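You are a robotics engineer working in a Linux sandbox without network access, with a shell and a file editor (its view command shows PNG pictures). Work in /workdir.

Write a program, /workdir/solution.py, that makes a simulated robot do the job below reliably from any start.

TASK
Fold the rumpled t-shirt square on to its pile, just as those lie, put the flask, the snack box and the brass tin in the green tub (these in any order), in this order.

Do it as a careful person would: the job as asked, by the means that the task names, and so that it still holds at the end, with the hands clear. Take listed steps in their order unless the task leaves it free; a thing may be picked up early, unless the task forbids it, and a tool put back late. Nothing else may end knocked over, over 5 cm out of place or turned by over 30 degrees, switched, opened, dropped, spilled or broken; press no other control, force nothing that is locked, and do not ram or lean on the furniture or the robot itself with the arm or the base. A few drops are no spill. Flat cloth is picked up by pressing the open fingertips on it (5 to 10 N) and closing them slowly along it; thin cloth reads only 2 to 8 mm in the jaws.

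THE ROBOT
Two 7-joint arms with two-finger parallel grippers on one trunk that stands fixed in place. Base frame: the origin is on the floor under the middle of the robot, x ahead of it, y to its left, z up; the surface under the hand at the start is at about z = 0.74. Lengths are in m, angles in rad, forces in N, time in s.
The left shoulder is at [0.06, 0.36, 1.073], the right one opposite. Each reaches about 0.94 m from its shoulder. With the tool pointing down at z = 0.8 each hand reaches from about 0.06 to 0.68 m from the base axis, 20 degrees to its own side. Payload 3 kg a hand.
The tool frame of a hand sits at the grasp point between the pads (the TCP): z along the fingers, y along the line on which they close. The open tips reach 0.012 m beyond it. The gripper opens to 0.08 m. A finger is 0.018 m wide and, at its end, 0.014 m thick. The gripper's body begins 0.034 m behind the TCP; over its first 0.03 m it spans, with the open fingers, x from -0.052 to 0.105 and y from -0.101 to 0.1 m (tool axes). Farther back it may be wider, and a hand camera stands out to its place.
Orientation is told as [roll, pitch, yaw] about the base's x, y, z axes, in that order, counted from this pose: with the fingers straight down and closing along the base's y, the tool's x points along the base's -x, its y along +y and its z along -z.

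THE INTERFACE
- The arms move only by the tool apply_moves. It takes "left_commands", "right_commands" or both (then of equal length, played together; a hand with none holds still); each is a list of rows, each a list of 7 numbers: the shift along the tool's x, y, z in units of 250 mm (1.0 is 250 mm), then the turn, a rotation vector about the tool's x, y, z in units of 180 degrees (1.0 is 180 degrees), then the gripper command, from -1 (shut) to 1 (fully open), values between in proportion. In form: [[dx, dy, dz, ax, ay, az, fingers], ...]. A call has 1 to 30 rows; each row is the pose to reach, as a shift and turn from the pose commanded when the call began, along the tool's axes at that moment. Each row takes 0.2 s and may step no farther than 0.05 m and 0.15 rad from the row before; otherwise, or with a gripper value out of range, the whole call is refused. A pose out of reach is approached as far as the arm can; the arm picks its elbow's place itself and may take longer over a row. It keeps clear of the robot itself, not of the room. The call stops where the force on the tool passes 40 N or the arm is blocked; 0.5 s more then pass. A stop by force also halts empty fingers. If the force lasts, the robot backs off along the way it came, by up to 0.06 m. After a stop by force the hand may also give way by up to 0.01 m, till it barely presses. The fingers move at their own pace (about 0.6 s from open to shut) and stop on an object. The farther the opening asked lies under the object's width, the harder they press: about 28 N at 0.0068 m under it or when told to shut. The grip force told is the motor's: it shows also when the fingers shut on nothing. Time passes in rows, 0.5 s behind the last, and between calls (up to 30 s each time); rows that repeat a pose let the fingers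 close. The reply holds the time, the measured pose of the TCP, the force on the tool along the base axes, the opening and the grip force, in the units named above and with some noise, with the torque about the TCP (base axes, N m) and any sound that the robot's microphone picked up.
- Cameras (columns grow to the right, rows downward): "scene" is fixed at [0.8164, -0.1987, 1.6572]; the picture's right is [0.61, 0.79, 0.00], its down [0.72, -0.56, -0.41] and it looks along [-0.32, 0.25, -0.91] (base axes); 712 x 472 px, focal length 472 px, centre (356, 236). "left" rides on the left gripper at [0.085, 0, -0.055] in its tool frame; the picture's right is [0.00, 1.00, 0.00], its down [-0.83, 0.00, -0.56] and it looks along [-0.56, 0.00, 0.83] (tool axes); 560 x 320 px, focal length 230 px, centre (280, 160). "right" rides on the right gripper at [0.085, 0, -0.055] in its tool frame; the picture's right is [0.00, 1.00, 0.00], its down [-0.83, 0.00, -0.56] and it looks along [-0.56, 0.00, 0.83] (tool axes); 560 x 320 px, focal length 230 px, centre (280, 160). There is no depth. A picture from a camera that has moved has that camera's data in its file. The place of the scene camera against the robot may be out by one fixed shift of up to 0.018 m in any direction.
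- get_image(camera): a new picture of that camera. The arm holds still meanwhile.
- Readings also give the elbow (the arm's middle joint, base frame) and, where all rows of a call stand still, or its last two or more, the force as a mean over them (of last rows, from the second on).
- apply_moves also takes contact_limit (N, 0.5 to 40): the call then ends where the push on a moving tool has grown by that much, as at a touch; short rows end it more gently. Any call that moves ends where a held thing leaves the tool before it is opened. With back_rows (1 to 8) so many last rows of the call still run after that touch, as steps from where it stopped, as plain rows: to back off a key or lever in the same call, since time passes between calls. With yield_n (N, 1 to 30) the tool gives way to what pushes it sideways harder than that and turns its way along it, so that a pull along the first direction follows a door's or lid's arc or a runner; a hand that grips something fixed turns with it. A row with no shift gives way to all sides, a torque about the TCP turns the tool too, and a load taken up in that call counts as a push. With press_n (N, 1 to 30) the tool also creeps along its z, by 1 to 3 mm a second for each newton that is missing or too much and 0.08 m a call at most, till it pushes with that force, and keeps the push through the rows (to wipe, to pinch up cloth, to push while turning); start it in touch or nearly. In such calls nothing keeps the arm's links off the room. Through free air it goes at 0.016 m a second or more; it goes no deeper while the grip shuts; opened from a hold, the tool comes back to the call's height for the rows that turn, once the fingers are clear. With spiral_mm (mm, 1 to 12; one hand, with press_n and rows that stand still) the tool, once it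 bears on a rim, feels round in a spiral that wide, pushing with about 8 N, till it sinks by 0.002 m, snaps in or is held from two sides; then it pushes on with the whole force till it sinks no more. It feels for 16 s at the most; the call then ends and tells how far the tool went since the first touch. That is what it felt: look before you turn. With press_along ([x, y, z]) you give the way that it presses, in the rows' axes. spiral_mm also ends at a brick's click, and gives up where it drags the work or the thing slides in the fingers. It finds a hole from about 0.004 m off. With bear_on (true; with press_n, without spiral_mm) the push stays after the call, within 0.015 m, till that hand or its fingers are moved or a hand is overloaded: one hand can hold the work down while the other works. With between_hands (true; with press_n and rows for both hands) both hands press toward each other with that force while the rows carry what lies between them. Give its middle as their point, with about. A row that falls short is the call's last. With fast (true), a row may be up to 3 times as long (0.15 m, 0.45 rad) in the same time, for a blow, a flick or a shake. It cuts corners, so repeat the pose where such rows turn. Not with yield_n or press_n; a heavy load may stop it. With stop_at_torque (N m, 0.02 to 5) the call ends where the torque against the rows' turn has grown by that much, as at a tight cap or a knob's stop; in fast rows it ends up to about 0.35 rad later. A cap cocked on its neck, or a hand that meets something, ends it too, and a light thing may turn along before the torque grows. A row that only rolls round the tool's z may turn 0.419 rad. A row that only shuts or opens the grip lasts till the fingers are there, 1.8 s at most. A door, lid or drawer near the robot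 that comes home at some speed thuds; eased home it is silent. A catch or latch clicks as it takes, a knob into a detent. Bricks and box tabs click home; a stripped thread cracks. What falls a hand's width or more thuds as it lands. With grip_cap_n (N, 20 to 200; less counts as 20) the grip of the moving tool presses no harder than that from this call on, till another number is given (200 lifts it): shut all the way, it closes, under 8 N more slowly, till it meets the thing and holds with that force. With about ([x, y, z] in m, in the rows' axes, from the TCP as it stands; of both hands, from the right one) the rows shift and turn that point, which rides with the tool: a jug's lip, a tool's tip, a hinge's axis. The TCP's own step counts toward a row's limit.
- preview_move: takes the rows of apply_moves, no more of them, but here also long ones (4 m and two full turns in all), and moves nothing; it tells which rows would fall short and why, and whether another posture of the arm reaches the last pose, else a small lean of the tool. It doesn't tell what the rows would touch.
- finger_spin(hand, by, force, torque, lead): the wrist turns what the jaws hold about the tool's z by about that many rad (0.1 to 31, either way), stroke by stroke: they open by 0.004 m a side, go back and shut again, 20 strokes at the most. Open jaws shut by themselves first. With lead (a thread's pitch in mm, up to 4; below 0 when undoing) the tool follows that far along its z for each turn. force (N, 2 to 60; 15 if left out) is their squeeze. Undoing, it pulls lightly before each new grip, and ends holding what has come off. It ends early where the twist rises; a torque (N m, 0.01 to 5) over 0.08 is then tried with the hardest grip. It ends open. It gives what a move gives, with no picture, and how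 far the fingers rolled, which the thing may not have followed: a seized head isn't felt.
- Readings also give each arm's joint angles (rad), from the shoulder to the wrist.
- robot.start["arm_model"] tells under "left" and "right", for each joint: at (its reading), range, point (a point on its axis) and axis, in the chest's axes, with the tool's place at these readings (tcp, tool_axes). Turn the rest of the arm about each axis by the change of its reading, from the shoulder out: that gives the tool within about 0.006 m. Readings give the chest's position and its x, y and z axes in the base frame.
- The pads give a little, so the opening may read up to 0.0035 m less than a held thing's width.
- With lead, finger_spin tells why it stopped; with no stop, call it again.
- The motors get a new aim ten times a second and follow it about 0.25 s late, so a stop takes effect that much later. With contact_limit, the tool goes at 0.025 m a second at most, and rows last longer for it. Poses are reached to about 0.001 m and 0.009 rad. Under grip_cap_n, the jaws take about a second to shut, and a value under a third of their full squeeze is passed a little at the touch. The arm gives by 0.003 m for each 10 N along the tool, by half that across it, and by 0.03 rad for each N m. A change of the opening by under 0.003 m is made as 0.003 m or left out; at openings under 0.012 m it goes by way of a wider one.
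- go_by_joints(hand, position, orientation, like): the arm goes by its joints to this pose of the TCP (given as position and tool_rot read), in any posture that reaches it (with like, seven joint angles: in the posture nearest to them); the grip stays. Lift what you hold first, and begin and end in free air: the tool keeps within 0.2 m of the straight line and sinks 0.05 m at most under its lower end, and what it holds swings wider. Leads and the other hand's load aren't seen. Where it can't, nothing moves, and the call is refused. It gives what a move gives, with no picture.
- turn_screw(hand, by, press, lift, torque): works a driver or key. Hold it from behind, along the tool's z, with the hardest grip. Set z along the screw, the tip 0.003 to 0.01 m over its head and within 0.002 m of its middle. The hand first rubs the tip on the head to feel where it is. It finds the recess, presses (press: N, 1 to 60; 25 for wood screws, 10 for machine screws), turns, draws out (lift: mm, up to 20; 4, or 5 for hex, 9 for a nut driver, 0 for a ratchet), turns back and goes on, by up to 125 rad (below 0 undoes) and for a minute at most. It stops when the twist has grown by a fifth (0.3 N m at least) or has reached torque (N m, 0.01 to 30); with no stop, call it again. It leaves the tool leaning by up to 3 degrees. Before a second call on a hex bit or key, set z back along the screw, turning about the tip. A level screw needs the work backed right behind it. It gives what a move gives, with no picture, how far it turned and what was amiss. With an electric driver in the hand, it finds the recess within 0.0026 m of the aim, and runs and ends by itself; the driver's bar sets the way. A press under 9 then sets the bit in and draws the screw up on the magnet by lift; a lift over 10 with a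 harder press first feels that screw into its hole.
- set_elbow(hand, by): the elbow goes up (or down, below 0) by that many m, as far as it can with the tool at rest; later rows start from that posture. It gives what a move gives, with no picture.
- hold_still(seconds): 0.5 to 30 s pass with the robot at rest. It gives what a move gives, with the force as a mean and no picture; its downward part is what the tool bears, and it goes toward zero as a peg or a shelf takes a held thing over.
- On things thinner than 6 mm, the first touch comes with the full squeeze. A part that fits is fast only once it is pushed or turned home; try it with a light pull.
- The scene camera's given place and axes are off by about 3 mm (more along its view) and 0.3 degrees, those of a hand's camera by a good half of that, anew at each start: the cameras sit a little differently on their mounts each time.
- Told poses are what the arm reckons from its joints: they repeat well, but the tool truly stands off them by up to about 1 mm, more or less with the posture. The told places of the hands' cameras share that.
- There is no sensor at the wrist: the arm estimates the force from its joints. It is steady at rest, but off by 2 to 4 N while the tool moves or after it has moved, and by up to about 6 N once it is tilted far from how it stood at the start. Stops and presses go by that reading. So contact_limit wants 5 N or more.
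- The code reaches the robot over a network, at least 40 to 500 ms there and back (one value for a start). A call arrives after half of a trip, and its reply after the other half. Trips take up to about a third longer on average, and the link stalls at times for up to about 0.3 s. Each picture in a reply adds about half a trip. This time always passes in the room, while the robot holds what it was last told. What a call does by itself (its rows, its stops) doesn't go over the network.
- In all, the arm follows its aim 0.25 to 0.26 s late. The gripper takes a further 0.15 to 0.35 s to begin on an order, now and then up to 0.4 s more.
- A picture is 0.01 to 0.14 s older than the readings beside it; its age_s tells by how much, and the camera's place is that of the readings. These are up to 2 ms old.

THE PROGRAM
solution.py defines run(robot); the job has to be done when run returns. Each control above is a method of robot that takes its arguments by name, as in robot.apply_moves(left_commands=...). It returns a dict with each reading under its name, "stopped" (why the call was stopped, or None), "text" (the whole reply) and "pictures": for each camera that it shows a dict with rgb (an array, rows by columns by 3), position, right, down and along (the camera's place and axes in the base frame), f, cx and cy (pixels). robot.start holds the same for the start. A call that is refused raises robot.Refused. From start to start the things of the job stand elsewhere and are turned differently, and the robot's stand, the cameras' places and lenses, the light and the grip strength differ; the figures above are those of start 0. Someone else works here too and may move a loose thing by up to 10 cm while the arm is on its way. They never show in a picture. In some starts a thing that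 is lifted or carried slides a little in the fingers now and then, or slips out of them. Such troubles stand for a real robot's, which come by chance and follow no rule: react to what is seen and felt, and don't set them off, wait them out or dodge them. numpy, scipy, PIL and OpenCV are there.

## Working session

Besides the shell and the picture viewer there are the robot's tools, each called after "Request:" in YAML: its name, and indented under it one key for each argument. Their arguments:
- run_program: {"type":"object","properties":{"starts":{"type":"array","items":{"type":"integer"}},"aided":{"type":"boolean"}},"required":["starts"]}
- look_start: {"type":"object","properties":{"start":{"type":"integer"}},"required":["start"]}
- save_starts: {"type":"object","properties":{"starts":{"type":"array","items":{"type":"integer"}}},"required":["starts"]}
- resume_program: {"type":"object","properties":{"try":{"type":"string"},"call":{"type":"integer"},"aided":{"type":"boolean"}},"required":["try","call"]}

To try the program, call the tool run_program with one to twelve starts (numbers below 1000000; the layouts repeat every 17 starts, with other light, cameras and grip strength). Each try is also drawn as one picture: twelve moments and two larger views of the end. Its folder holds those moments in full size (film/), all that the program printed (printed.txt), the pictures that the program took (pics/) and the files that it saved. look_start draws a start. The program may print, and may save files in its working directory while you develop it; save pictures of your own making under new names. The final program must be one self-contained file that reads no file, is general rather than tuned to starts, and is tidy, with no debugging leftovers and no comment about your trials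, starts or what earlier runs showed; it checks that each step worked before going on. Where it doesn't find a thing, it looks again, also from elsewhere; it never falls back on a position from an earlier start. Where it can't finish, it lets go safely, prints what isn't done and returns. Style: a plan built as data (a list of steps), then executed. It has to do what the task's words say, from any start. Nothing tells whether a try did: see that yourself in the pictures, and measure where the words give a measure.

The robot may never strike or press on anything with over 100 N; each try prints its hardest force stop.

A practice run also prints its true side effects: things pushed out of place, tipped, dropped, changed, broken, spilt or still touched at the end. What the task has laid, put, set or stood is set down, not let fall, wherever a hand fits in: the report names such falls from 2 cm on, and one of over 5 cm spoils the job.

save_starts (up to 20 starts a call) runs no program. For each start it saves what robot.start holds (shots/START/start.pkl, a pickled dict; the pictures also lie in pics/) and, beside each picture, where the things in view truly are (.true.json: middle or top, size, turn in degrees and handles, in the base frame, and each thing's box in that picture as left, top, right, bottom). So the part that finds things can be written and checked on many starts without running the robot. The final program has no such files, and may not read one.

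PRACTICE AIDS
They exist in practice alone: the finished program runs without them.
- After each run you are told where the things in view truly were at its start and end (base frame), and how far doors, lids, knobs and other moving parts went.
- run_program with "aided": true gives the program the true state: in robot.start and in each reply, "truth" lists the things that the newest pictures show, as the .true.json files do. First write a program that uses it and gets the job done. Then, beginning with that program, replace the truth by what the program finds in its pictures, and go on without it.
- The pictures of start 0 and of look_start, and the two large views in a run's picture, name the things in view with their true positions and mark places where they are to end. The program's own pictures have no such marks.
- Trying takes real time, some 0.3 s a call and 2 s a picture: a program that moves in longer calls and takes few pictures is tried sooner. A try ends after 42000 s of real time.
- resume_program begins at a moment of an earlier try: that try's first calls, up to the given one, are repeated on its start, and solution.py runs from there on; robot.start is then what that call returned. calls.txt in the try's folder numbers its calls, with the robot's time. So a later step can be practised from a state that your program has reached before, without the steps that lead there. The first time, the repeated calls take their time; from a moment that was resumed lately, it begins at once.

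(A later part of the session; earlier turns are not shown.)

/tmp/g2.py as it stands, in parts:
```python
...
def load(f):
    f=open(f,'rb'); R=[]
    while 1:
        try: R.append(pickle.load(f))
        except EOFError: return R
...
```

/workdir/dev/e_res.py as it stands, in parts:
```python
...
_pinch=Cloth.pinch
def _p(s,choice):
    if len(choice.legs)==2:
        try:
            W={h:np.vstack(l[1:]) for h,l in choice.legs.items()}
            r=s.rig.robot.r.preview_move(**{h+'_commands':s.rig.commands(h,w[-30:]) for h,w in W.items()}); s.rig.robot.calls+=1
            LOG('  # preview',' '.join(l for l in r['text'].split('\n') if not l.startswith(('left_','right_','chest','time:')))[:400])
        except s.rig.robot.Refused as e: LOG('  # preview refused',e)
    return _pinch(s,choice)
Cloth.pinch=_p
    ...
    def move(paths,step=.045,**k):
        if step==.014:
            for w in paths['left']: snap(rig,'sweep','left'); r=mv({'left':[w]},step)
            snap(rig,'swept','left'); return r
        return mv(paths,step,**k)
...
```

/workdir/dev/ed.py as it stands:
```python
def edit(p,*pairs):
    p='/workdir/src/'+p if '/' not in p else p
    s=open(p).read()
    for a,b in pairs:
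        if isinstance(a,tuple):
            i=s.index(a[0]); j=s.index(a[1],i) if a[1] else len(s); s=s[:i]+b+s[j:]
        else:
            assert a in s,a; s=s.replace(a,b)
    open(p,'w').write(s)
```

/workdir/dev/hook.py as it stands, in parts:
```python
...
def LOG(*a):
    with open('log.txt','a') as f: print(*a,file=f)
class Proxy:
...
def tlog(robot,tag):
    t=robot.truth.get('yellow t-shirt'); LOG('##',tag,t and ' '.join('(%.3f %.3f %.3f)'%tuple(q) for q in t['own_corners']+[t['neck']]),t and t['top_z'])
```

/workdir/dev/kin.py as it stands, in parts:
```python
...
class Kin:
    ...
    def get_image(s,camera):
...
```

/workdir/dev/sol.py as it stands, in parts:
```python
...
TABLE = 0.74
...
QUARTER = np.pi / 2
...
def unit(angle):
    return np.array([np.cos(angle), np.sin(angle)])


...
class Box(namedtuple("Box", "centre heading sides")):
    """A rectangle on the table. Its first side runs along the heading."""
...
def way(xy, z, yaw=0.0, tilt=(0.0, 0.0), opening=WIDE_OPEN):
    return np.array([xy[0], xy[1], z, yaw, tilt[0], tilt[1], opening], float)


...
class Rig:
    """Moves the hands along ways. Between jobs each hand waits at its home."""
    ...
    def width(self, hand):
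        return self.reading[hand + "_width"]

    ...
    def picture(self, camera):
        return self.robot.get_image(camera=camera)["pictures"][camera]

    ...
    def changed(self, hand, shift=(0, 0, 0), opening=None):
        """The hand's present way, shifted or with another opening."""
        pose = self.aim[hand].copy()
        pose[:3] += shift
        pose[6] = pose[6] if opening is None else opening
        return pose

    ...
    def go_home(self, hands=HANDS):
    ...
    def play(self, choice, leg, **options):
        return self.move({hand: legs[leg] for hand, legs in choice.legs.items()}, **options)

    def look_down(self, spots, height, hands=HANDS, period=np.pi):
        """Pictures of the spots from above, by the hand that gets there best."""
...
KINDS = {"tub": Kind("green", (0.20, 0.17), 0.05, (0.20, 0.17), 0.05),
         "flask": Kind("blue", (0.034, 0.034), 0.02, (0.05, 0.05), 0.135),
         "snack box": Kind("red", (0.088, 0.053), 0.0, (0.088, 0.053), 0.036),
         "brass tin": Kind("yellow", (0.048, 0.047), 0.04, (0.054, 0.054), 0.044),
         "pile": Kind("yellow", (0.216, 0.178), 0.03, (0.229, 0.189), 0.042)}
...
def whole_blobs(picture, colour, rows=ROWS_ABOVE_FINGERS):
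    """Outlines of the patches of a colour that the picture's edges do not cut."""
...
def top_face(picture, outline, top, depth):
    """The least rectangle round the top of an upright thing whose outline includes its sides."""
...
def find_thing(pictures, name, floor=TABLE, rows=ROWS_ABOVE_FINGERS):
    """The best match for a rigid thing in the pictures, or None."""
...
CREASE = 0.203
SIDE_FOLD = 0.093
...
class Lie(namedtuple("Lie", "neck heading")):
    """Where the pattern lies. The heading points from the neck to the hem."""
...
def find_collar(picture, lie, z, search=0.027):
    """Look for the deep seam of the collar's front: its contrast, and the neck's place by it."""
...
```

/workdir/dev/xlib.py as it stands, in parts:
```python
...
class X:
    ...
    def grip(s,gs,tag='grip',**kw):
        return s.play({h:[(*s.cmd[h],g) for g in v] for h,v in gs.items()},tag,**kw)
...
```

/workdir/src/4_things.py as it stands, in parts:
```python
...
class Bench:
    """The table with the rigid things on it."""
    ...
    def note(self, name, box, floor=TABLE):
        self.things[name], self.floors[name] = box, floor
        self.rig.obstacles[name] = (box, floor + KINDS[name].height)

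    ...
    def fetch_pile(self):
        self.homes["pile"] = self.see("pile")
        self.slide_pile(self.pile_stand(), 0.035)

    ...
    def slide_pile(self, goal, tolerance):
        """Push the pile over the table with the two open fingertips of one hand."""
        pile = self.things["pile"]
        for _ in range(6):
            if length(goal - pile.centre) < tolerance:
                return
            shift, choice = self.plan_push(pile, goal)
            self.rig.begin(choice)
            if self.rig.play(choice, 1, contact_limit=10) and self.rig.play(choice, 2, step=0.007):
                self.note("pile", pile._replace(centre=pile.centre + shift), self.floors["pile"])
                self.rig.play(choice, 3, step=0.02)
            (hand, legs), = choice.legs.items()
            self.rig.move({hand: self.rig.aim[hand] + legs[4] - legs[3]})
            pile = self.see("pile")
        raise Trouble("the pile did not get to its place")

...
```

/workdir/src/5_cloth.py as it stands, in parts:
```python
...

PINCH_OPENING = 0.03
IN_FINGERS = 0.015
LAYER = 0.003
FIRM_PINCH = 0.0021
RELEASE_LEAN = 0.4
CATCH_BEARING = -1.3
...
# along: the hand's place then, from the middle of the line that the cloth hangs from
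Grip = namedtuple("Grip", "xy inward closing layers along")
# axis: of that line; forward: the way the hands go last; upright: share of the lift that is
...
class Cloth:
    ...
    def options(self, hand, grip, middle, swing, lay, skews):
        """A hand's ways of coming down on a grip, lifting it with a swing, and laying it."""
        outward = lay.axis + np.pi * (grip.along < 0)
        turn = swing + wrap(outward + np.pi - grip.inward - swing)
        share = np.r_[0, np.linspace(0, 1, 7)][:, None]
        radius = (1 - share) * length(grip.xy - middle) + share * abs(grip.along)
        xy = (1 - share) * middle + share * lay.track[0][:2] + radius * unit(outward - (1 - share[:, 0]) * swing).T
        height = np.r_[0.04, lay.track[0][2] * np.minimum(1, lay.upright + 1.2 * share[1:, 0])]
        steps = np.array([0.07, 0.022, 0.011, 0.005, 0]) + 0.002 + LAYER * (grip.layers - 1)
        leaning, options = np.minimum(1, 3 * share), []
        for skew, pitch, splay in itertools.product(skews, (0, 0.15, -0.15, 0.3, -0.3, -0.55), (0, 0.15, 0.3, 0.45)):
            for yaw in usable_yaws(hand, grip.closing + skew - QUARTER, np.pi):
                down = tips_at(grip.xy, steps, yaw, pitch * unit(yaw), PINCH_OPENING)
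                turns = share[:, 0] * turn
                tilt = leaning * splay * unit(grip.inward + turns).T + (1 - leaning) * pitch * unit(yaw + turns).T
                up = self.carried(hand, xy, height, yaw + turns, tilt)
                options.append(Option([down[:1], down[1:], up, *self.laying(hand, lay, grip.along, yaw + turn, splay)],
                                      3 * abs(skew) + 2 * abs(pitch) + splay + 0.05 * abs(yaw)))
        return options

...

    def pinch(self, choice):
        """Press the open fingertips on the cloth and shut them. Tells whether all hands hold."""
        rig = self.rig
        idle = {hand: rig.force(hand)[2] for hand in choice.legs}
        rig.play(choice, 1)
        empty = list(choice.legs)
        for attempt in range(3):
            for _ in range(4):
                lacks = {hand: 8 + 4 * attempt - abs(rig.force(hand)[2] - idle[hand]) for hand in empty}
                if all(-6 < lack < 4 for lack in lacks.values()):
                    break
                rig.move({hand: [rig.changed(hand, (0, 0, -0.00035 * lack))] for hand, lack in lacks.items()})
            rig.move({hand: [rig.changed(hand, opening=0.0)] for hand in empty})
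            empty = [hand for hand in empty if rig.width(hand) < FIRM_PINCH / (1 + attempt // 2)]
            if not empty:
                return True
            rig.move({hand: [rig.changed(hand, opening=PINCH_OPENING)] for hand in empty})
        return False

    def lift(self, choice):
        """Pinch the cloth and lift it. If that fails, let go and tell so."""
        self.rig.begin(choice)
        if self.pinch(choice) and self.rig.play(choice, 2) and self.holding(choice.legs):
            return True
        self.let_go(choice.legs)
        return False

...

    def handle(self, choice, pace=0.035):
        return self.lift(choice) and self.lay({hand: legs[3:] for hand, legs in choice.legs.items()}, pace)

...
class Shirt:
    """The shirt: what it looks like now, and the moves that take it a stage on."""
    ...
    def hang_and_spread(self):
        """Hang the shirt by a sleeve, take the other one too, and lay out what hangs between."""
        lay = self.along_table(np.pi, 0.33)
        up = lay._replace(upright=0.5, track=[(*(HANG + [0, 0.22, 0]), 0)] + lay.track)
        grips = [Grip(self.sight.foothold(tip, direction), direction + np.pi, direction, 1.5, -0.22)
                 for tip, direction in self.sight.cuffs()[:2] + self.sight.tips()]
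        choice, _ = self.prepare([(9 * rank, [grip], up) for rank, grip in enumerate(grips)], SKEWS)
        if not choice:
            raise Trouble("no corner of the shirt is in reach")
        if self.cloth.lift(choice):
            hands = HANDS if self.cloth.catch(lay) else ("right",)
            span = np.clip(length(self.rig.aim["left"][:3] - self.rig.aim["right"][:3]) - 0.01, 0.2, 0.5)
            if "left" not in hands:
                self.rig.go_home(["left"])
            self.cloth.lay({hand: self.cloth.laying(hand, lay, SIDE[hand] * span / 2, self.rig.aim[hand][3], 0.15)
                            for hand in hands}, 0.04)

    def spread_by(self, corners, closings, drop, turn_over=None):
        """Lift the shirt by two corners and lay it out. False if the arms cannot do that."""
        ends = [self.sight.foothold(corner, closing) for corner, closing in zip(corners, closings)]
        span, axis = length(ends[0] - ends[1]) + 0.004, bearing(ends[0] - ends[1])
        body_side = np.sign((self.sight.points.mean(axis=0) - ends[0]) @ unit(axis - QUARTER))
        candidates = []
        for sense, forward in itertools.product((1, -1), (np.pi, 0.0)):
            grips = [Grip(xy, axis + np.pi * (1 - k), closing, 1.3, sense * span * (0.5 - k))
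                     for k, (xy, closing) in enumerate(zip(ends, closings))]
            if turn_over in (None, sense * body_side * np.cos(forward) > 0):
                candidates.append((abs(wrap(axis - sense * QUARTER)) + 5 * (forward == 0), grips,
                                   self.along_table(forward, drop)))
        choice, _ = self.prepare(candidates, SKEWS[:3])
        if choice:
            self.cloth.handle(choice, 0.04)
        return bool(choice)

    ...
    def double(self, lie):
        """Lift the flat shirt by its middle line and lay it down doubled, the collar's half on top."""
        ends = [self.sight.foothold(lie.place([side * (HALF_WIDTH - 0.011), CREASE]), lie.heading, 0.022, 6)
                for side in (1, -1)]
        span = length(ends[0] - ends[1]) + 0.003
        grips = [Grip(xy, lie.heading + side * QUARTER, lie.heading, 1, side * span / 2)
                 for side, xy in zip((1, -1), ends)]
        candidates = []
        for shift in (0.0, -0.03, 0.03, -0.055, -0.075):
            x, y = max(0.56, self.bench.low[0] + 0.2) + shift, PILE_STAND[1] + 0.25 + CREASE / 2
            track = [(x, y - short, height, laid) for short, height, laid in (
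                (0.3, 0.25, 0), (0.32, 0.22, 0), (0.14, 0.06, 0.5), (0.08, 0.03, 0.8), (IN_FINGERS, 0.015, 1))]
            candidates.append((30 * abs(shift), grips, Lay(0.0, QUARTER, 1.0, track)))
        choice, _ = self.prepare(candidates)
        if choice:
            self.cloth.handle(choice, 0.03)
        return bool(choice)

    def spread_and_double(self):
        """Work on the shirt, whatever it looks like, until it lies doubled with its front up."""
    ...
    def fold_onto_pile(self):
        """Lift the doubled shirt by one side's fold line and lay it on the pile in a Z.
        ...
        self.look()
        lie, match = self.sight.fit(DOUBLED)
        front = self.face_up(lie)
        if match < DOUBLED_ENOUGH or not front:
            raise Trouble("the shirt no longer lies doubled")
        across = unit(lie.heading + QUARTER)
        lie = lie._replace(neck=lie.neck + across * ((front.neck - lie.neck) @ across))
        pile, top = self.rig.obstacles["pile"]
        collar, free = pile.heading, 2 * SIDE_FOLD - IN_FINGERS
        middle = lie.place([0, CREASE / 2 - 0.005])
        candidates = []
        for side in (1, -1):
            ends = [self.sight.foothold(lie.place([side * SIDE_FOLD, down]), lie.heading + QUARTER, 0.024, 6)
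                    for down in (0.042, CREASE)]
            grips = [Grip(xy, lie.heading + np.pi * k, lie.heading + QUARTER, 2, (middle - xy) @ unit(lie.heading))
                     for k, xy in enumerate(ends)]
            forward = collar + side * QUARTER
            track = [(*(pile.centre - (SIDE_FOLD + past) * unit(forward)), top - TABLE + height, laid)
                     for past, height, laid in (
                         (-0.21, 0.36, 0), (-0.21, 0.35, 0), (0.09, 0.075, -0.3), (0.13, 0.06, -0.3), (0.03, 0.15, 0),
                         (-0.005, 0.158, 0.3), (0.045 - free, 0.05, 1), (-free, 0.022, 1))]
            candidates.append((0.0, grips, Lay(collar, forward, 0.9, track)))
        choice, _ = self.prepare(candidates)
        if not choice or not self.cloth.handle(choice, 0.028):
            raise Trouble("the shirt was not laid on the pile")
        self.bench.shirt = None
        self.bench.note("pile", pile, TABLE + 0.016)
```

View /workdir/view/a.png

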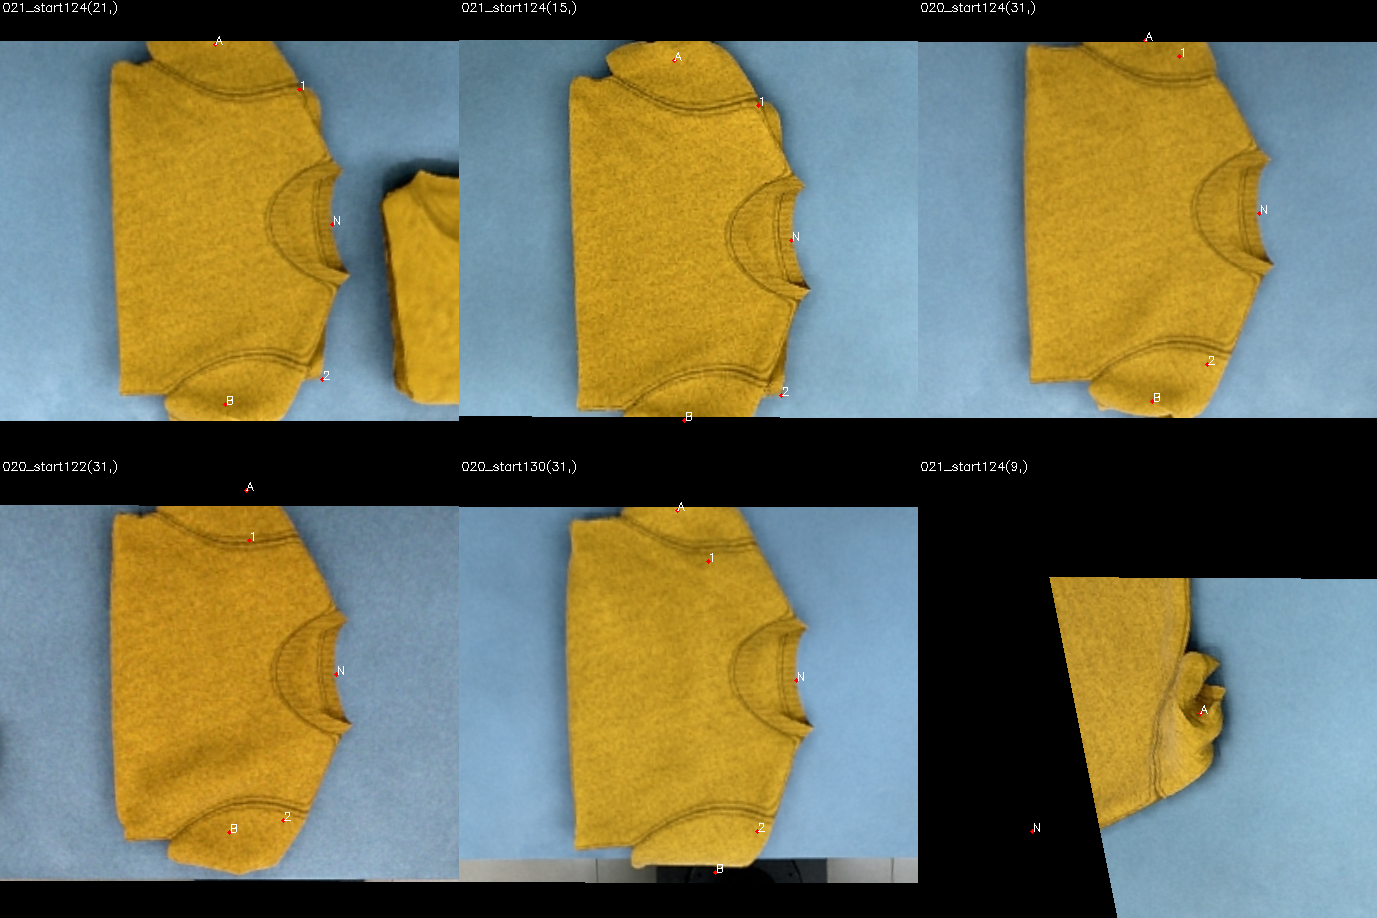

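```bash
cd /workdir; python3 - <<'E'
import sys; sys.path.insert(0,'dev')
from ed import edit
edit('src/5_cloth.py',
("""PINCH_OPENING = 0.03
IN_FINGERS = 0.015
LAYER = 0.003
FIRM_PINCH = 0.0021
""","""# opening: before the fingers shut; layers: of the shirt under them; firm: reading of a good hold
Pinch = namedtuple("Pinch", "opening layers firm")
FLAT_PINCH = Pinch(0.03, 1.0, 0.0021)
CORNER_PINCH = Pinch(0.03, 1.4, 0.0021)
DEEP_PINCH = Pinch(0.056, 2.0, 0.0053)
LAYER = 0.003
"""),
('Grip = namedtuple("Grip", "xy inward closing layers along")','Grip = namedtuple("Grip", "xy inward closing pinch along")'),
("LAYER * (grip.layers - 1)","LAYER * (grip.pinch.layers - 1)"),
("pitch * unit(yaw), PINCH_OPENING)","pitch * unit(yaw), grip.pinch.opening)"),
("    def pinch(self, choice):","    def pinch(self, choice, pinch):"),
("""            empty = [hand for hand in empty if rig.width(hand) < FIRM_PINCH / (1 + attempt // 2)]
            if not empty:
                return True
            rig.move({hand: [rig.changed(hand, opening=PINCH_OPENING)] for hand in empty})""",
"""            empty = [hand for hand in empty if rig.width(hand) < pinch.firm / (1 + attempt // 2)]
            if not empty:
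                return True
            rig.move({hand: [rig.changed(hand, opening=pinch.opening * (1.2 + 0.2 * attempt) if attempt < 2 else 0.05)] for hand in empty})"""),
("""    def lift(self, choice):""","""    def lift(self, choice, pinch):"""),
("if self.pinch(choice) and","if self.pinch(choice, pinch) and"),
("""    def handle(self, choice, pace=0.035):
        return self.lift(choice) and""","""    def handle(self, choice, pinch, pace):
        return self.lift(choice, pinch) and"""),
("direction, 1.5, -0.22)","direction, CORNER_PINCH, -0.22)"),
("if self.cloth.lift(choice):","if self.cloth.lift(choice, CORNER_PINCH):"),
("closing, 1.3, sense","closing, CORNER_PINCH, sense"),
("self.cloth.handle(choice, 0.04)","self.cloth.handle(choice, CORNER_PINCH, 0.04)"),
("lie.heading, 1, side * span / 2)","lie.heading, FLAT_PINCH, side * span / 2)"),
("(IN_FINGERS, 0.015, 1))]","(FLAT_PINCH.opening / 2, 0.015, 1))]"),
("self.cloth.handle(choice, 0.03)","self.cloth.handle(choice, FLAT_PINCH, 0.03)"),
("2 * SIDE_FOLD - IN_FINGERS","2 * SIDE_FOLD - DEEP_PINCH.opening / 2"),
("for down in (0.042, CREASE)]","for down in (0.048, CREASE)]"),
("lie.heading + QUARTER, 2, (middle","lie.heading + QUARTER, DEEP_PINCH, (middle"),
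("""(-0.21, 0.36, 0), (-0.21, 0.35, 0), (0.09, 0.075, -0.3), (0.13, 0.06, -0.3), (0.03, 0.15, 0),
                         (-0.005, 0.158, 0.3),""","""(-0.21, 0.35, 0), (-0.21, 0.34, 0), (free - 0.081, 0.075, -0.3), (free - 0.041, 0.06, -0.3),
                         (0.03, free - 0.021, 0), (-0.005, free - 0.013, 0.3),"""),
("self.cloth.handle(choice, 0.028)","self.cloth.handle(choice, DEEP_PINCH, 0.028)"),
)
edit('src/4_things.py',("self.rig.play(choice, 3, step=0.02)","self.rig.play(choice, 3, step=0.012)"))
edit('dev/e_full.py',("def _p(s,choice):","def _p(s,choice,pinch):"),("return _pinch(s,choice)","return _pinch(s,choice,pinch)"),("if len(choice.legs)==2:","if 0:"))
E
cat > dev/e_res_tail.py <<'E'
def snap(rig,tag,cam='scene'):
    rig.picture(cam); tlog(rig.robot,tag)
def truths(rig):
    for t in rig.robot.r.get_image(camera='right')['truth']:
        if 'shirt' in t['name']: LOG('## T',t)
    rig.robot.calls+=1
def sides(rig,c):
    for yaw in (0,QUARTER,np.pi):
        w=way(c+.22*unit(yaw)*(1 if yaw else -1)*(1 if yaw!=np.pi else 0)+(np.array([0,-.22]) if yaw==np.pi else 0),TABLE+.2)
def run(robot):
    robot=Proxy(robot); rig=Rig(robot); bench=Bench(rig); sh=Shirt(rig,bench)
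    bench.low,bench.high=np.array([.245,-.905]),np.array([.965,.495]); rig.wall=.985
    for n,xy,h in(('pile',(.491,-.557),.02),('brass tin',(.82,.42),0),('flask',(.763,-.675),0),('snack box',(.658,.434),1.),('tub',(.789,-.432),0)): bench.note(n,Box(np.array(xy),h,KINDS[n].sides))
    bench.shirt=Box(np.array([.6,-.025]),0,(.42,.4))
    sh.spread_and_double(); bench.fetch_pile()
    lift=sh.cloth.lift
    def l(ch,p):
        r=lift(ch,p); snap(rig,'lifted'); rig.picture('left'); rig.picture('right'); return r
    sh.cloth.lift=l
    sh.fold_onto_pile(); pile=bench.things['pile']
    rig.look_down([pile.centre],.38,['right']); truths(rig)
    for h,off in (('left',(0,.3)),('right',(0,-.3))):
        rig.look_down([pile.centre+off],.2,[h])
    rig.go_home(); snap(rig,'folded')
E
cat dev/e_full.py dev/e_res_tail.py > dev/e_res.py; ./build.sh dev/e_res.py; cat dev/both.sh; sed -n 1,40p dev/k_z.py; grep -n "PINCH_OPENING\|IN_FINGERS\|FIRM_PINCH" dev/k*.py src/*
```

```text
#!/bin/bash
cd /workdir; cat src/[0-9]*.py > dev/sol.py; cd dev; export OMP_NUM_THREADS=1 OPENBLAS_NUM_THREADS=1
(timeout 570 python3 -u $1 0 1 2 3 4 5 6 7 8 > /tmp/a.txt 2>&1 & timeout 570 python3 -u $1 9 10 11 12 13 14 15 16 > /tmp/b.txt 2>&1; wait); cat /tmp/a.txt /tmp/b.txt | cut -c1-${2:-330}
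from kin import *
import kin,io,contextlib
for n in map(int,sys.argv[1:]):
    r=Kin(n); rig=Rig(r); bench=Bench(rig); sh=Shirt(rig,bench)
    with contextlib.redirect_stdout(io.StringIO()): bench.survey(); sh.find(); bench.clear_room(); rig.go_home()
    near=bench.low[0]; p0=bench.things['pile']; out=[]
    def see(c):
        r.cloth=c; bench.shirt=Box(np.vstack(c).mean(0),0,(.4,.4))
    def best(cands,sk=(0.,)):
        for c,g,l in cands:
            ch=_pl(sh.cloth,g,l,sk); out.append('%.1f%s'%(ch.cost,'' if not ch.legs else 'LR'[int(ch.legs['left'][3][-1][0]<ch.legs['right'][3][-1][0])]+'+-'[int(np.sin(l.forward)<0)]))
        return None,None
    _pl=kin._pl; sh.cloth.best=best
    for y in(-.13,-.08):
        out.append('| y%.2f'%y)
        for sg in(1,-1):
            p=p0._replace(centre=np.array([bench.pile_stand()[0],y])); bench.note('pile',p); r.th['pile']=r.th['pile']._replace(centre=p.centre)
            see(doubled([max(.56,near+.2),y+.25-sg*CREASE/2],sg*QUARTER)); out.append(' sg%d'%sg)
            with contextlib.redirect_stdout(io.StringIO()):
                try: sh.fold_onto_pile()
                except Trouble as e: pass
    print(n,'near %.2f'%near,' '.join(out),flush=True)
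```

Request:
resume_program:
  try: "020_start124"
  call: 153
  aided: true

```text
start 124: the program ran to its end; ended at 604 s after 102 calls; force stops 0; side effects: tee pile was pushed out of place; picture: runs/023_start124/film.png
truly, at the start (base frame, m): yellow t-shirt middle [0.497, -0.245, 0.766], its own corners (two of the hem, then the upper outer ends) [[0.515, -0.251, 0.741], [0.479, -0.194, 0.741], [0.456, -0.159, 0.745], [0.565, -0.317, 0.741]], the middle of its top edge [0.493, -0.13, 0.741], 24% lying open; flask middle [0.333, 0.144, 0.807], turned 19.0 degrees; school basket top [0.487, 0.232, 0.745], turned 4.0 degrees; snack box middle [0.389, -0.044, 0.758], turned -123.0 degrees; brass tin middle [0.733, -0.047, 0.762], turned -88.0 degrees; green tub middle [0.487, 0.232, 0.765], turned 4.0 degrees; folded yellow t-shirt middle [0.491, -0.555, 0.771], turned -89.0 degrees; folded yellow t-shirt middle [0.49, -0.563, 0.75], turned -91.0 degrees
truly, at the end (base frame, m): yellow t-shirt middle [0.465, -0.128, 0.797], its own corners (two of the hem, then the upper outer ends) [[0.553, -0.093, 0.783], [0.545, -0.12, 0.783], [0.466, -0.067, 0.782], [0.499, -0.141, 0.793]], the middle of its top edge [0.58, -0.133, 0.791], 26% lying open; flask middle [0.763, -0.675, 0.807], turned 18.0 degrees; school basket top [0.789, -0.432, 0.745], turned 90.0 degrees; snack box middle [0.658, 0.434, 0.758], turned -123.0 degrees; brass tin middle [0.82, 0.42, 0.762], turned -94.0 degrees; folded yellow t-shirt middle [0.478, -0.13, 0.771], turned -85.0 degrees; folded yellow t-shirt middle [0.482, -0.13, 0.75], turned -88.0 degrees; green tub middle [0.789, -0.432, 0.765], turned 90.0 degrees
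```

```bash
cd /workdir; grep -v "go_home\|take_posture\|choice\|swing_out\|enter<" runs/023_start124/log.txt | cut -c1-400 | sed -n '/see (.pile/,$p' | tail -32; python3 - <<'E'
import pickle,numpy as np,cv2,glob
from PIL import Image
n=len(glob.glob('runs/023_start124/p0*.pkl'))
L=lambda p:pickle.load(open(f'runs/023_start124/p{p:03d}.pkl','rb'))[0]['rgb']
z=lambda a,x0,y0,x1,y1:cv2.resize(a[y0:y1,x0:x1],(640,480),interpolation=cv2.INTER_CUBIC)
Image.fromarray(np.vstack([np.hstack([z(L(n-3),140,10,420,220),z(L(n-7),330,60,650,300)]),np.hstack([z(L(n-2),0,0,560,320),z(L(n-1),0,0,560,320)])])).save('view/a.png')
E
```

```text
  # see ('pile', [0.478, -0.129], np.float64(0.09))
61 PIC p011 left look_down<look<_l
65 PIC p012 left look_down<look<_l
66 t=518.1/616 look_down<look 7 |l 0.625 0.110 1.154 F-2 -1 -0.5 w80.0 g0
67 PIC p013 left look_down<look<_l
## look down=True (0.700 0.040 0.743) (0.382 0.019 0.742) (0.349 0.113 0.741) (0.716 0.117 0.741) (0.534 0.007 0.742) 0.77
  # fit ('DBL', [0.538, 0.016], np.float64(1.6), np.float64(0.952), 'area 0.077')
71 PIC p014 left look_down<face_up<fold_onto_pile
  # collar 0.071 [0.538, 0.016]
76 t=543.7/665 pinch<g 5 |l 0.624 0.214 0.757 F-0 0 2.4 w56.0 g0 |r 0.630 0.064 0.759 F-1 2 2.3 w56.0 g0
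77 t=544.6/677 pinch<g 1 |l 0.624 0.214 0.757 F-2 0 7.2 w56.0 g0 |r 0.630 0.064 0.758 F-2 1 5.2 w56.0 g0
78 t=550.4/800 pinch<g 1 |l 0.624 0.213 0.757 F0 0 6.4 w5.4 g32 |r 0.630 0.065 0.759 F-1 1 5.5 w7.0 g16
  # pinch True
79 t=556.3/919 lift<l 26 |l 0.366 -0.021 1.145 F0 1 -1.3 w5.1 g32 |r 0.522 -0.008 1.146 F-2 1 0.0 w6.7 g16
80 PIC p015 scene snap<l<handle
## lifted (0.537 0.009 1.085) (0.541 0.014 0.900) (0.464 -0.039 0.819) (0.480 0.014 1.032) (0.564 -0.022 1.056) 1.163
81 PIC p016 left l<handle<fold_onto_pile
82 PIC p017 right l<handle<fold_onto_pile
83 t=566.4/1164 lay<g 30 |l 0.375 -0.132 0.866 F1 -1 -0.2 w5.1 g32 |r 0.531 -0.118 0.866 F-2 -0 -1.5 w6.7 g15
84 t=567.7/1207 lay<g 3 |l 0.370 -0.069 0.823 F0 -0 1.0 w5.1 g32 |r 0.526 -0.055 0.823 F-1 -1 0.2 w6.7 g15
85 t=569.0/1240 lay<g 1 |l 0.370 -0.069 0.822 F-3 1 -0.1 w20.2 g0 |r 0.525 -0.055 0.823 F0 -0 -0.3 w19.8 g0
86 t=571.0/1278 lay<g 6 |l 0.367 -0.028 0.882 F-3 -0 0.0 w20.2 g0 |r 0.523 -0.016 0.883 F0 1 -0.3 w19.8 g0
87 t=574.5/1286 lay<g 7 |l 0.432 0.119 1.006 F-1 -0 -0.1 w20.2 g0 |r 0.507 -0.259 1.006 F-2 1 0.8 w19.8 g0
  # lay True
91 PIC p018 right look_down<_run_code<_run_module_as_main
## T {'name': 'yellow t-shirt', 'centre': [0.465, -0.128, 0.797], 'corners': [[0.595, -0.186, 0.803], [0.561, -0.035, 0.795], [0.363, -0.055, 0.806], [0.389, -0.22, 0.817]], 'top_z': 0.839, 'own_corners': [[0.553, -0.093, 0.783], [0.545, -0.12, 0.783], [0.466, -0.067, 0.782], [0.499, -0.141, 0.793]], 'lies_open': 0.26, 'neck': [0.58, -0.133, 0.791]}
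## T {'name': 'folded yellow t-shirt', 'centre': [0.478, -0.13, 0.771], 'size': [0.189, 0.229, 0.021], 'yaw': -85.0, 'tilt': 0, 'foot_top_z': [0.761, 0.782]}
## T {'name': 'folded yellow t-shirt', 'centre': [0.482, -0.13, 0.75], 'size': [0.189, 0.229, 0.021], 'yaw': -88.0, 'tilt': 0, 'foot_top_z': [0.738, 0.762]}
96 PIC p019 left look_down<_run_code<_run_module_as_main
100 PIC p020 right look_down<_run_code<_run_module_as_main
102 PIC p021 scene snap<_run_code<_run_module_as_main
## folded (0.553 -0.093 0.783) (0.545 -0.120 0.783) (0.466 -0.067 0.782) (0.499 -0.141 0.793) (0.580 -0.133 0.791) 0.839
```

View /workdir/view/a.png

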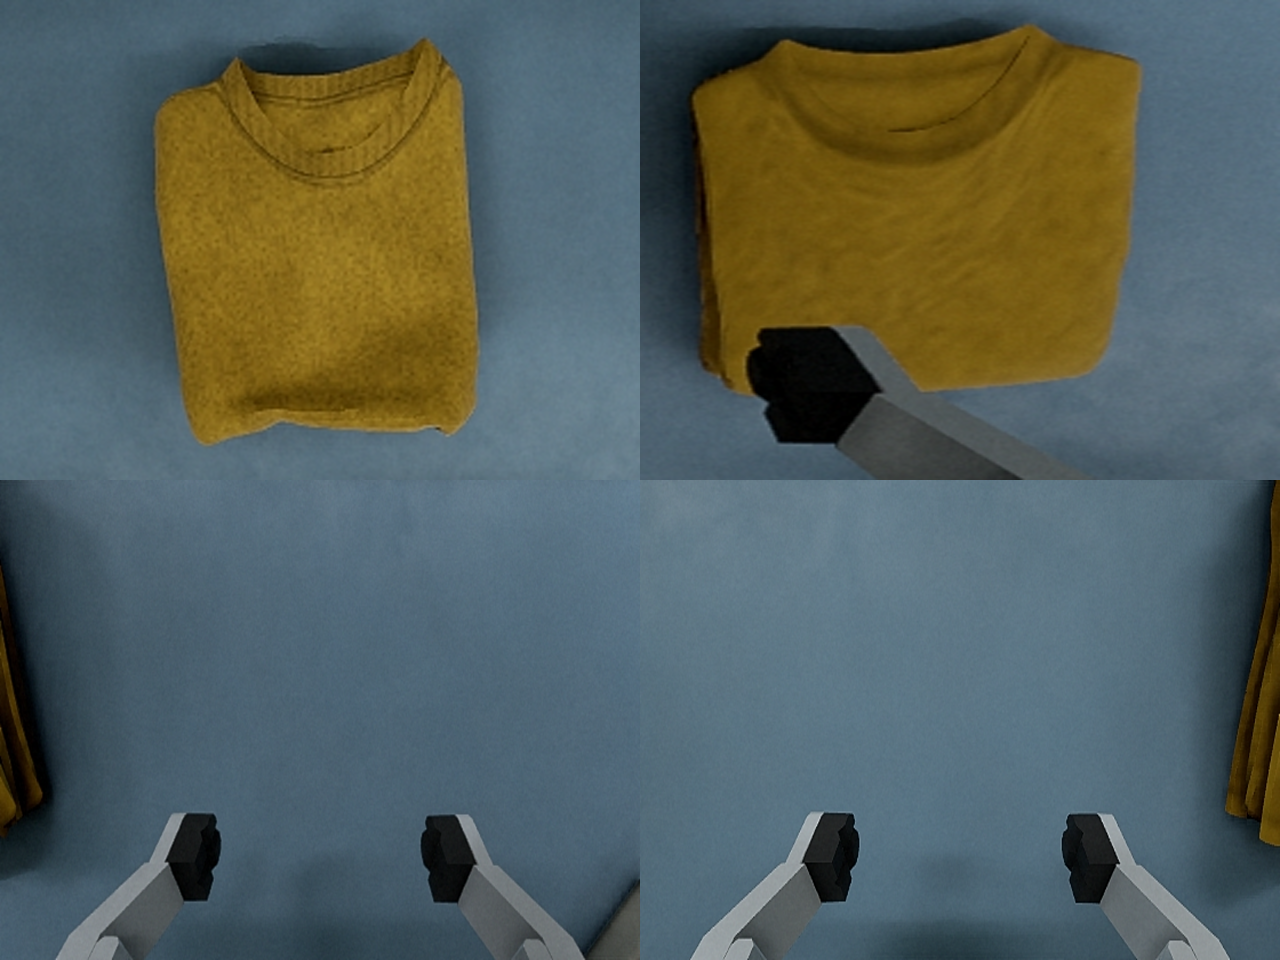

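```bash
cd /workdir; python3 - <<'E'
import sys; sys.path.insert(0,'/workdir/dev')
from st import *
p,t=pickle.load(open('runs/023_start124/p018.pkl','rb'))
for fl in (0,.016,.026): print(fl,find_thing([p],'pile',TABLE+fl))
o=whole_blobs(p,'yellow')[0]
for top in (.79,.80,.81,.82):
    print(top,top_face(p,o,top,.0),top_face(p,o,top,.03))
print(find_collar(p,Lie(np.array([.58,-.125]),np.pi+.09),.80))
p,t=pickle.load(open('runs/021_start124/p026.pkl','rb')); print(find_thing([p],'pile',TABLE+.016))
E
sed -n '/STEP put the flask/,$p' runs/020_start122/log.txt | grep -v "go_home\|take_posture\|swing_out\|enter<" | cut -c1-170 | head -60; cat runs/020_start122/printed.txt
```

```text
0 None
0.016 Box(centre=array([ 0.47495821, -0.12870022]), heading=np.float64(0.09599310885968815), sides=(0.229, 0.189))
0.026 Box(centre=array([ 0.47506506, -0.12871573]), heading=np.float64(0.09599310885968815), sides=(0.229, 0.189))
0.79 Box(centre=array([ 0.47487273, -0.12868781]), heading=np.float64(0.09599310885968815), sides=array([0.23657922, 0.18960066])) Box(centre=array([ 0.47487273, -0.12868781]), heading=np.float64(0.09599310885968815), sides=array([0.23657922, 0.18960066]))
0.8 Box(centre=array([ 0.47497958, -0.12870332]), heading=np.float64(0.09599310885968815), sides=array([0.22941232, 0.18385693])) Box(centre=array([ 0.47497958, -0.12870332]), heading=np.float64(0.09599310885968815), sides=array([0.22941232, 0.18385693]))
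0.81 Box(centre=array([ 0.47508644, -0.12871884]), heading=np.float64(0.09599310885968815), sides=array([0.22224543, 0.17811319])) Box(centre=array([ 0.47508644, -0.12871884]), heading=np.float64(0.09599310885968815), sides=array([0.22224543, 0.17811319]))
0.82 Box(centre=array([ 0.47519329, -0.12873435]), heading=np.float64(0.09599310885968815), sides=array([0.21507853, 0.17236946])) Box(centre=array([ 0.47519329, -0.12873435]), heading=np.float64(0.09599310885968815), sides=array([0.21507853, 0.17236946]))
(np.float32(0.040605184), array([ 0.5785, -0.1265]))
None
## STEP put the flask in the tub
  choice 0.0 {'right': [0.0, -0.43, -0.0]}
370 PIC p067 right look_down<see<g
  # see ('flask', [0.358, -0.894], np.float64(-1.57))
  choice 0.2 {'left': [0.0, -0.43, -0.0]}
375 PIC p068 left look_down<see<g
  # see ('tub', [0.562, 0.04], np.float64(-1.52))
  choice 0.0 {'right': [0.0, -0.0, -0.0]}
379 PIC p069 right aim_again<carry<bring
380 t=977.3/5354 aim_again<carry 1 |r 0.358 -0.894 0.970 F1 0 -0.7 w79.6 g0
381 t=983.1/5366 carry<bring 3 |r 0.358 -0.894 0.848 F-1 0 -1.1 w79.6 g0
382 t=985.4/5372 carry<bring 1 |r 0.358 -0.894 0.848 F-0 0 -1.3 w48.8 g25
383 t=987.0/5377 carry<bring 30 |r 0.372 -0.843 0.873 F1 1 -0.4 w39.6 g25 !! ['stopped in row 4 (right hand): the held thing left the tool; the commanded pose is now the'
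384 t=988.4/5382 carry<bring 1 |r 0.373 -0.843 0.873 F0 -0 -0.3 w39.6 g25 !! ['stopped in row 1 (right hand): the force on the tool changed by as much as was asked; the '
385 t=990.0/5386 carry<bring 1 |r 0.373 -0.844 0.873 F-0 0 -0.1 w64.4 g0
386 t=991.5/5391 carry<bring 3 |r 0.372 -0.843 0.994 F-1 0 -1.3 w64.4 g0
  choice 0.0 {'right': [0.0, -0.43, -0.0]}
390 PIC p070 right look_down<see<g
  choice 0.0 {'right': [0.0, -0.43, -0.0]}
394 PIC p071 right look_down<see<g
  # see ('flask', [0.36, -0.883], np.float64(0.0))
  choice 0.0 {'left': [0.0, -0.43, -0.0]}
398 PIC p072 left look_down<see<g
  # see ('tub', [0.562, 0.039], np.float64(-1.52))
  choice 0.2 {'right': [0.49, -0.0, -0.0]}
402 PIC p073 right aim_again<carry<bring
403 t=1035.3/5498 aim_again<carry 1 |r 0.359 -0.883 0.970 F0 -1 -2.0 w80.0 g0
404 t=1041.1/5510 carry<bring 3 |r 0.360 -0.883 0.848 F1 0 -3.4 w80.0 g0
405 t=1043.2/5515 carry<bring 1 |r 0.360 -0.883 0.848 F0 0 -3.3 w49.2 g25
406 t=1050.3/5585 carry<bring 30 |r 0.501 -0.379 0.889 F0 -0 3.1 w49.9 g25 !! ['stopped in row 30 (right hand): the force on the tool passed its limit at 47 N (the readin
407 t=1051.7/5616 carry<bring 1 |r 0.501 -0.378 0.889 F-1 2 2.2 w49.7 g25 !! ['stopped in row 1 (right hand): the force on the tool changed by as much as was asked; the '
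408 t=1054.0/5645 carry<bring 1 |r 0.501 -0.378 0.890 F-1 1 -1.1 w63.7 g0
409 t=1055.7/5648 carry<bring 3 |r 0.501 -0.378 1.010 F1 -1 -1.9 w63.7 g0
  choice 0.1 {'right': [0.0, -0.43, -0.0]}
413 PIC p074 right look_down<see<g
  # see ('flask', [0.504, -0.373], np.float64(-0.79))
  choice 0.0 {'left': [0.0, -0.43, -0.0]}
417 PIC p075 left look_down<see<g
  # see ('tub', [0.562, 0.039], np.float64(-1.52))
  choice 0.2 {'right': [1.47, -0.0, -0.0]}
421 PIC p076 right aim_again<carry<bring
  choice 0.0 {'right': [1.57, -0.0, -0.43]}
425 PIC p077 right look_down<see<g
  # see ('flask', [0.505, -0.376], np.float64(-0.79))
  choice 0.0 {'left': [0.0, -0.43, -0.0]}
429 PIC p078 left look_down<see<g
  # see ('tub', [0.561, 0.039], np.float64(-1.53))
  choice 0.4 {'right': [1.96, 0.0, -0.0]}
433 PIC p079 right aim_again<carry<bring
  choice 0.1 {'right': [1.57, -0.0, -0.43]}
437 PIC p080 right look_down<see<g
  # see ('flask', [0.504, -0.375], np.float64(-1.57))
  choice 0.0 {'left': [0.0, -0.43, -0.0]}
441 PIC p081 left look_down<see<g
  # see ('tub', [0.561, 0.039], np.float64(-1.53))
  choice 0.6 {'right': [2.94, 0.0, -0.0]}
445 PIC p082 right aim_again<carry<bring
  choice 0.3 {'right': [1.57, -0.0, -0.43]}
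449 PIC p083 right look_down<see<g
  # see ('flask', [0.504, -0.375], np.float64(-1.57))
Not done: put the pile back (the pile is not to be seen)
Not done: put the flask in the tub (the flask did not get to its place)
```

```bash
cd /workdir; for f in runs/0{13,14,15,17,18,19,20}_*/log.txt; do grep -H -B1 "left the tool\|slid\b" $f | cut -c1-210; done; for f in runs/0{13,17,19,20}_*/log.txt; do echo -n "$(echo $f | cut -d/ -f2):$(grep -c 'carry<bring.* g[1-9][0-9]' $f) "; done; echo; grep -h "!!" runs/0{13,17,18,19,20}_*/log.txt | grep -v "stops so far\|left the tool" | sed 's/.*t=[0-9.]*\/[0-9]* //; s/|.*!!//; s/row [0-9]*//' | cut -c1-130 | sort | uniq -c | sort -rn | head -30
```

```text
runs/013_start12/log.txt-154 t=390.6/2111 pinch<handle 1 |l 0.556 -0.152 0.756 F-2 -1 4.1 w3.6 |r 0.400 -0.245 0.756 F3 0 3.7 w3.6
runs/013_start12/log.txt:155 t=394.5/2202 _shot_play<handle 18 |l 0.642 0.042 1.209 F-0 0 -4.0 w0.0 |r 0.564 -0.194 1.195 F1 1 -0.4 w3.6 !! ['stopped in row 15 (left hand): the held thing left the tool; the com
runs/013_start3/log.txt-35 t=65.6/139 carry<bring 1 |l 0.409 0.261 0.848 F-1 -1 2.5 w49.2
runs/013_start3/log.txt:36 t=68.0/146 _shot_play<carry 8 |l 0.410 0.381 0.873 F-2 -1 -0.1 w39.2 !! ['stopped in row 8 (left hand): the held thing left the tool; the commanded pose is now the measured one']
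runs/013_start5/log.txt-263 t=626.2/3382 carry<bring 1 |l 0.313 -0.009 0.768 F1 -0 1.4 w53.0
runs/013_start5/log.txt:264 t=628.2/3388 _shot_play<carry 8 |l 0.315 -0.005 0.847 F2 -1 1.3 w0.0 !! ['heard: thud', 'stopped in row 6 (left hand): the held thing left the tool; the commanded pose is now the mea
--
runs/013_start5/log.txt-325 t=778.6/3737 carry<bring 1 |l 0.316 -0.007 0.768 F-2 0 1.2 w53.5
runs/013_start5/log.txt:326 t=780.2/3741 _shot_play<carry 8 |l 0.315 -0.007 0.867 F2 0 0.0 w0.0 !! ['stopped in row 5 (left hand): the held thing left the tool; the commanded pose is now the measured one']
runs/015_start56/log.txt-51 t=176.5/198 carry<bring 1 |r 0.305 0.226 0.848 F-1 -0 1.3 w48.6 g38
runs/015_start56/log.txt:52 t=177.7/201 carry<bring 30 |r 0.305 0.227 0.933 F-0 -0 0.2 w38.8 g0 !! ['stopped in row 4 (right hand): the held thing left the tool; the commanded pose is now the']
--
runs/015_start56/log.txt-87 t=268.6/443 carry<bring 1 |l 0.677 0.302 0.765 F1 0 -0.6 w53.0 g19
runs/015_start56/log.txt:88 t=270.1/447 carry<bring 13 |l 0.678 0.311 0.834 F-1 0 -0.6 w38.1 g0 !! ['stopped in row 4 (left hand): the held thing left the tool; the commanded pose is now the ']
runs/017_start0/log.txt-61 t=128.0/232 carry<bring 30 |r 0.513 -0.511 0.866 F1 0 -0.2 w53.0 g17
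runs/017_start0/log.txt:62 t=130.8/239 carry<bring 18 |r 0.511 -0.717 0.833 F0 -1 -0.1 w33.0 g0 !! ['stopped in row 11 (right hand): the held thing left the tool; the commanded pose is now th']
runs/017_start3/log.txt-41 t=76.6/134 carry<bring 30 |r 0.385 -0.317 0.873 F1 2 -3.9 w48.5 g37
runs/017_start3/log.txt:42 t=78.5/138 carry<bring 30 |r 0.381 -0.448 0.907 F0 1 -1.2 w30.7 g0 !! ['stopped in row 7 (right hand): the held thing left the tool; the commanded pose is now the']
--
runs/017_start3/log.txt-402 t=960.6/6857 carry<bring 1 |r 0.364 -0.892 0.848 F-0 1 -0.3 w48.8 g37
runs/017_start3/log.txt:403 t=963.0/6867 carry<bring 30 |r 0.434 -0.842 0.877 F-2 1 2.8 w37.0 g37 !! ['stopped in row 6 (right hand): the held thing left the tool; the commanded pose is now the']
runs/017_start5/log.txt-61 t=122.0/223 carry<bring 1 |l 0.388 -0.043 0.766 F0 0 1.2 w53.0 g18
runs/017_start5/log.txt:62 t=123.9/227 carry<bring 30 |l 0.429 0.036 0.841 F1 -1 -0.7 w49.1 g0 !! ['stopped in row 7 (left hand): the held thing left the tool; the commanded pose is now the ']
--
runs/017_start5/log.txt-365 t=848.3/6348 carry<bring 1 |r 0.752 -0.678 0.848 F1 0 0.7 w49.1 g43
runs/017_start5/log.txt:366 t=849.7/6352 carry<bring 20 |r 0.762 -0.638 0.884 F1 -1 0.4 w36.3 g44 !! ['stopped in row 4 (right hand): the held thing left the tool; the commanded pose is now the']
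runs/017_start7/log.txt-121 t=255.8/501 carry<bring 1 |r 0.353 0.019 0.768 F1 -1 0.5 w4.0 g39
runs/017_start7/log.txt:122 t=258.6/511 carry<bring 30 |r 0.468 -0.092 0.868 F1 0 0.6 w0.0 g30 !! ['heard: thud', 'stopped in row 12 (right hand): the held thing left the tool; the commanded pose is now th']
runs/017_start9/log.txt-  # catch True
runs/017_start9/log.txt:178 t=369.8/3174 lay<g 30 |l 0.570 0.217 0.892 F-1 -1 -1.7 w1.8 g45 |r 0.570 -0.257 0.892 F2 0 0.6 w0.0 g35 !! ['stopped in row 27 (right hand): the held thing left the tool; the command
runs/020_start122/log.txt-382 t=985.4/5372 carry<bring 1 |r 0.358 -0.894 0.848 F-0 0 -1.3 w48.8 g25
runs/020_start122/log.txt:383 t=987.0/5377 carry<bring 30 |r 0.372 -0.843 0.873 F1 1 -0.4 w39.6 g25 !! ['stopped in row 4 (right hand): the held thing left the tool; the commanded pose is now the']
runs/020_start128/log.txt-59 t=111.9/262 carry<bring 1 |r 0.346 -0.253 0.767 F0 -2 0.3 w53.0 g20
runs/020_start128/log.txt:60 t=116.9/279 carry<bring 30 |r 0.328 -0.652 0.834 F-1 -0 -0.1 w0.0 g16 !! ['stopped in row 22 (right hand): the held thing left the tool; the commanded pose is now th']
013_start1:0 013_start12:0 013_start22:0 013_start3:0 013_start5:0 013_start9:0 017_start0:14 017_start11:45 017_start3:33 017_start5:34 017_start7:17 017_start9:27 019_start102:0 019_start103:0 019_start104:0 019_start106:0 019_start108:0 019_start110:0 019_start112:0 019_start114:0 019_start115:0 019_start116:0 019_start117:0 019_start118:0 020_start119:30 020_start122:32 020_start124:28 020_start126:26 020_start128:32 020_start130:33 
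     41 carry<bring 1  ['stopped in  (right hand): the force on the tool changed by as much as was asked; the ']
     19 carry<bring 1  ["stopped in  (right hand): the force on the tool changed by as much as was asked; the commanded pose now lies on t
     18 carry<bring 1  ["stopped in  (left hand): the force on the tool changed by as much as was asked; the commanded pose now lies on th
     14 _shot_play<carry 3  ["stopped in  (right hand): the force on the tool changed by as much as was asked; the commanded pose now lies
      7 tighten<handle 20  ["stopped in  (left hand): the force on the tool changed by as much as was asked; the commanded pose now lies o
      7 carry<bring 1  ['stopped in  (left hand): the force on the tool changed by as much as was asked; the c']
      4 tighten<handle 20  ["stopped in  (right hand): the force on the tool changed by as much as was asked; the commanded pose now lies 
      4 _run_code<_run_module_as_main 10  ['stopped in  (left hand): the arm was blocked (arm near the other arm); the commanded ']
      3 go_home<begin 5  ['right hand out of reach, approached as far as the arm can:  (row 2: the arm would mee']
      3 go_home<begin 15  ['left hand out of reach, approached as far as the arm can:  (row 2: the arm would meet']
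      2 go_home<begin 17  ['left hand out of reach, approached as far as the arm can:  (row 1: the arm would meet']
      2 go_home<begin 15  ['left hand out of reach, approached as far as the arm can:  (row 2: the arm would meet', 'right hand out of rea
      2 _run_code<_run_module_as_main 2  ['left hand out of reach, approached as far as the arm can:  (row 2: the arm is stretch']
      2 _run_code<_run_module_as_main 2  ['left hand out of reach, approached as far as the arm can:  (row 1: the arm is stretch']
      1 slide_pile<put_pile_back 9  ['stopped in  (right hand): the force on the tool passed its limit at 81 N (the reading']
      1 slide_pile<put_pile_back 8  ['stopped in  (right hand): the force on the tool passed its limit at 49 N (the reading']
      1 slide_pile<put_pile_back 28  ['stopped in  (right hand): the force on the tool passed its limit at 40 N (the readin']
      1 slide_pile<put_pile_back 23  ['stopped in  (right hand): the force on the tool passed its limit at 40 N (the reading']
      1 slide_pile<put_pile_back 21  ['stopped in  (right hand): the force on the tool passed its limit at 40 N (the reading']
      1 slide_pile<put_pile_back 11  ['stopped in  (right hand): the force on the tool passed its limit at 58 N (the reading']
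      1 let_go<lay 3  ['left hand out of reach, approached as far as the arm can:  (row 2: the arm would meet', 'right hand out of reach, 
      1 let_go<lay 2  ['left hand out of reach, approached as far as the arm can:  (row 1: the arm would meet']
      1 let_go<handle 9  ['right hand out of reach, approached as far as the arm can:  (row 1: the arm would meet the other arm; short by 
      1 let_go<handle 2  ['right hand out of reach, approached as far as the arm can:  (row 2: the arm is stretched; short by 0.011 m and 
      1 lay<g 30  ['left hand out of reach, approached as far as the arm can:  (row 17: the arm would me']
      1 go_home<f 5  ['right hand out of reach, approached as far as the arm can:  (row 2: the arm would mee']
      1 go_home<f 15  ['left hand out of reach, approached as far as the arm can:  (row 2: the arm would meet']
      1 go_home<f 15  ['left hand out of reach, approached as far as the arm can:  (row 2: the arm would meet', 'right hand out of reach, 
      1 go_home<begin 17  ['left hand out of reach, approached as far as the arm can:  (row 4: the arm would meet', 'right hand out of rea
      1 enter<begin 12  ['right hand out of reach, approached as far as the arm can:  (row 4: the arm would mee']
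```

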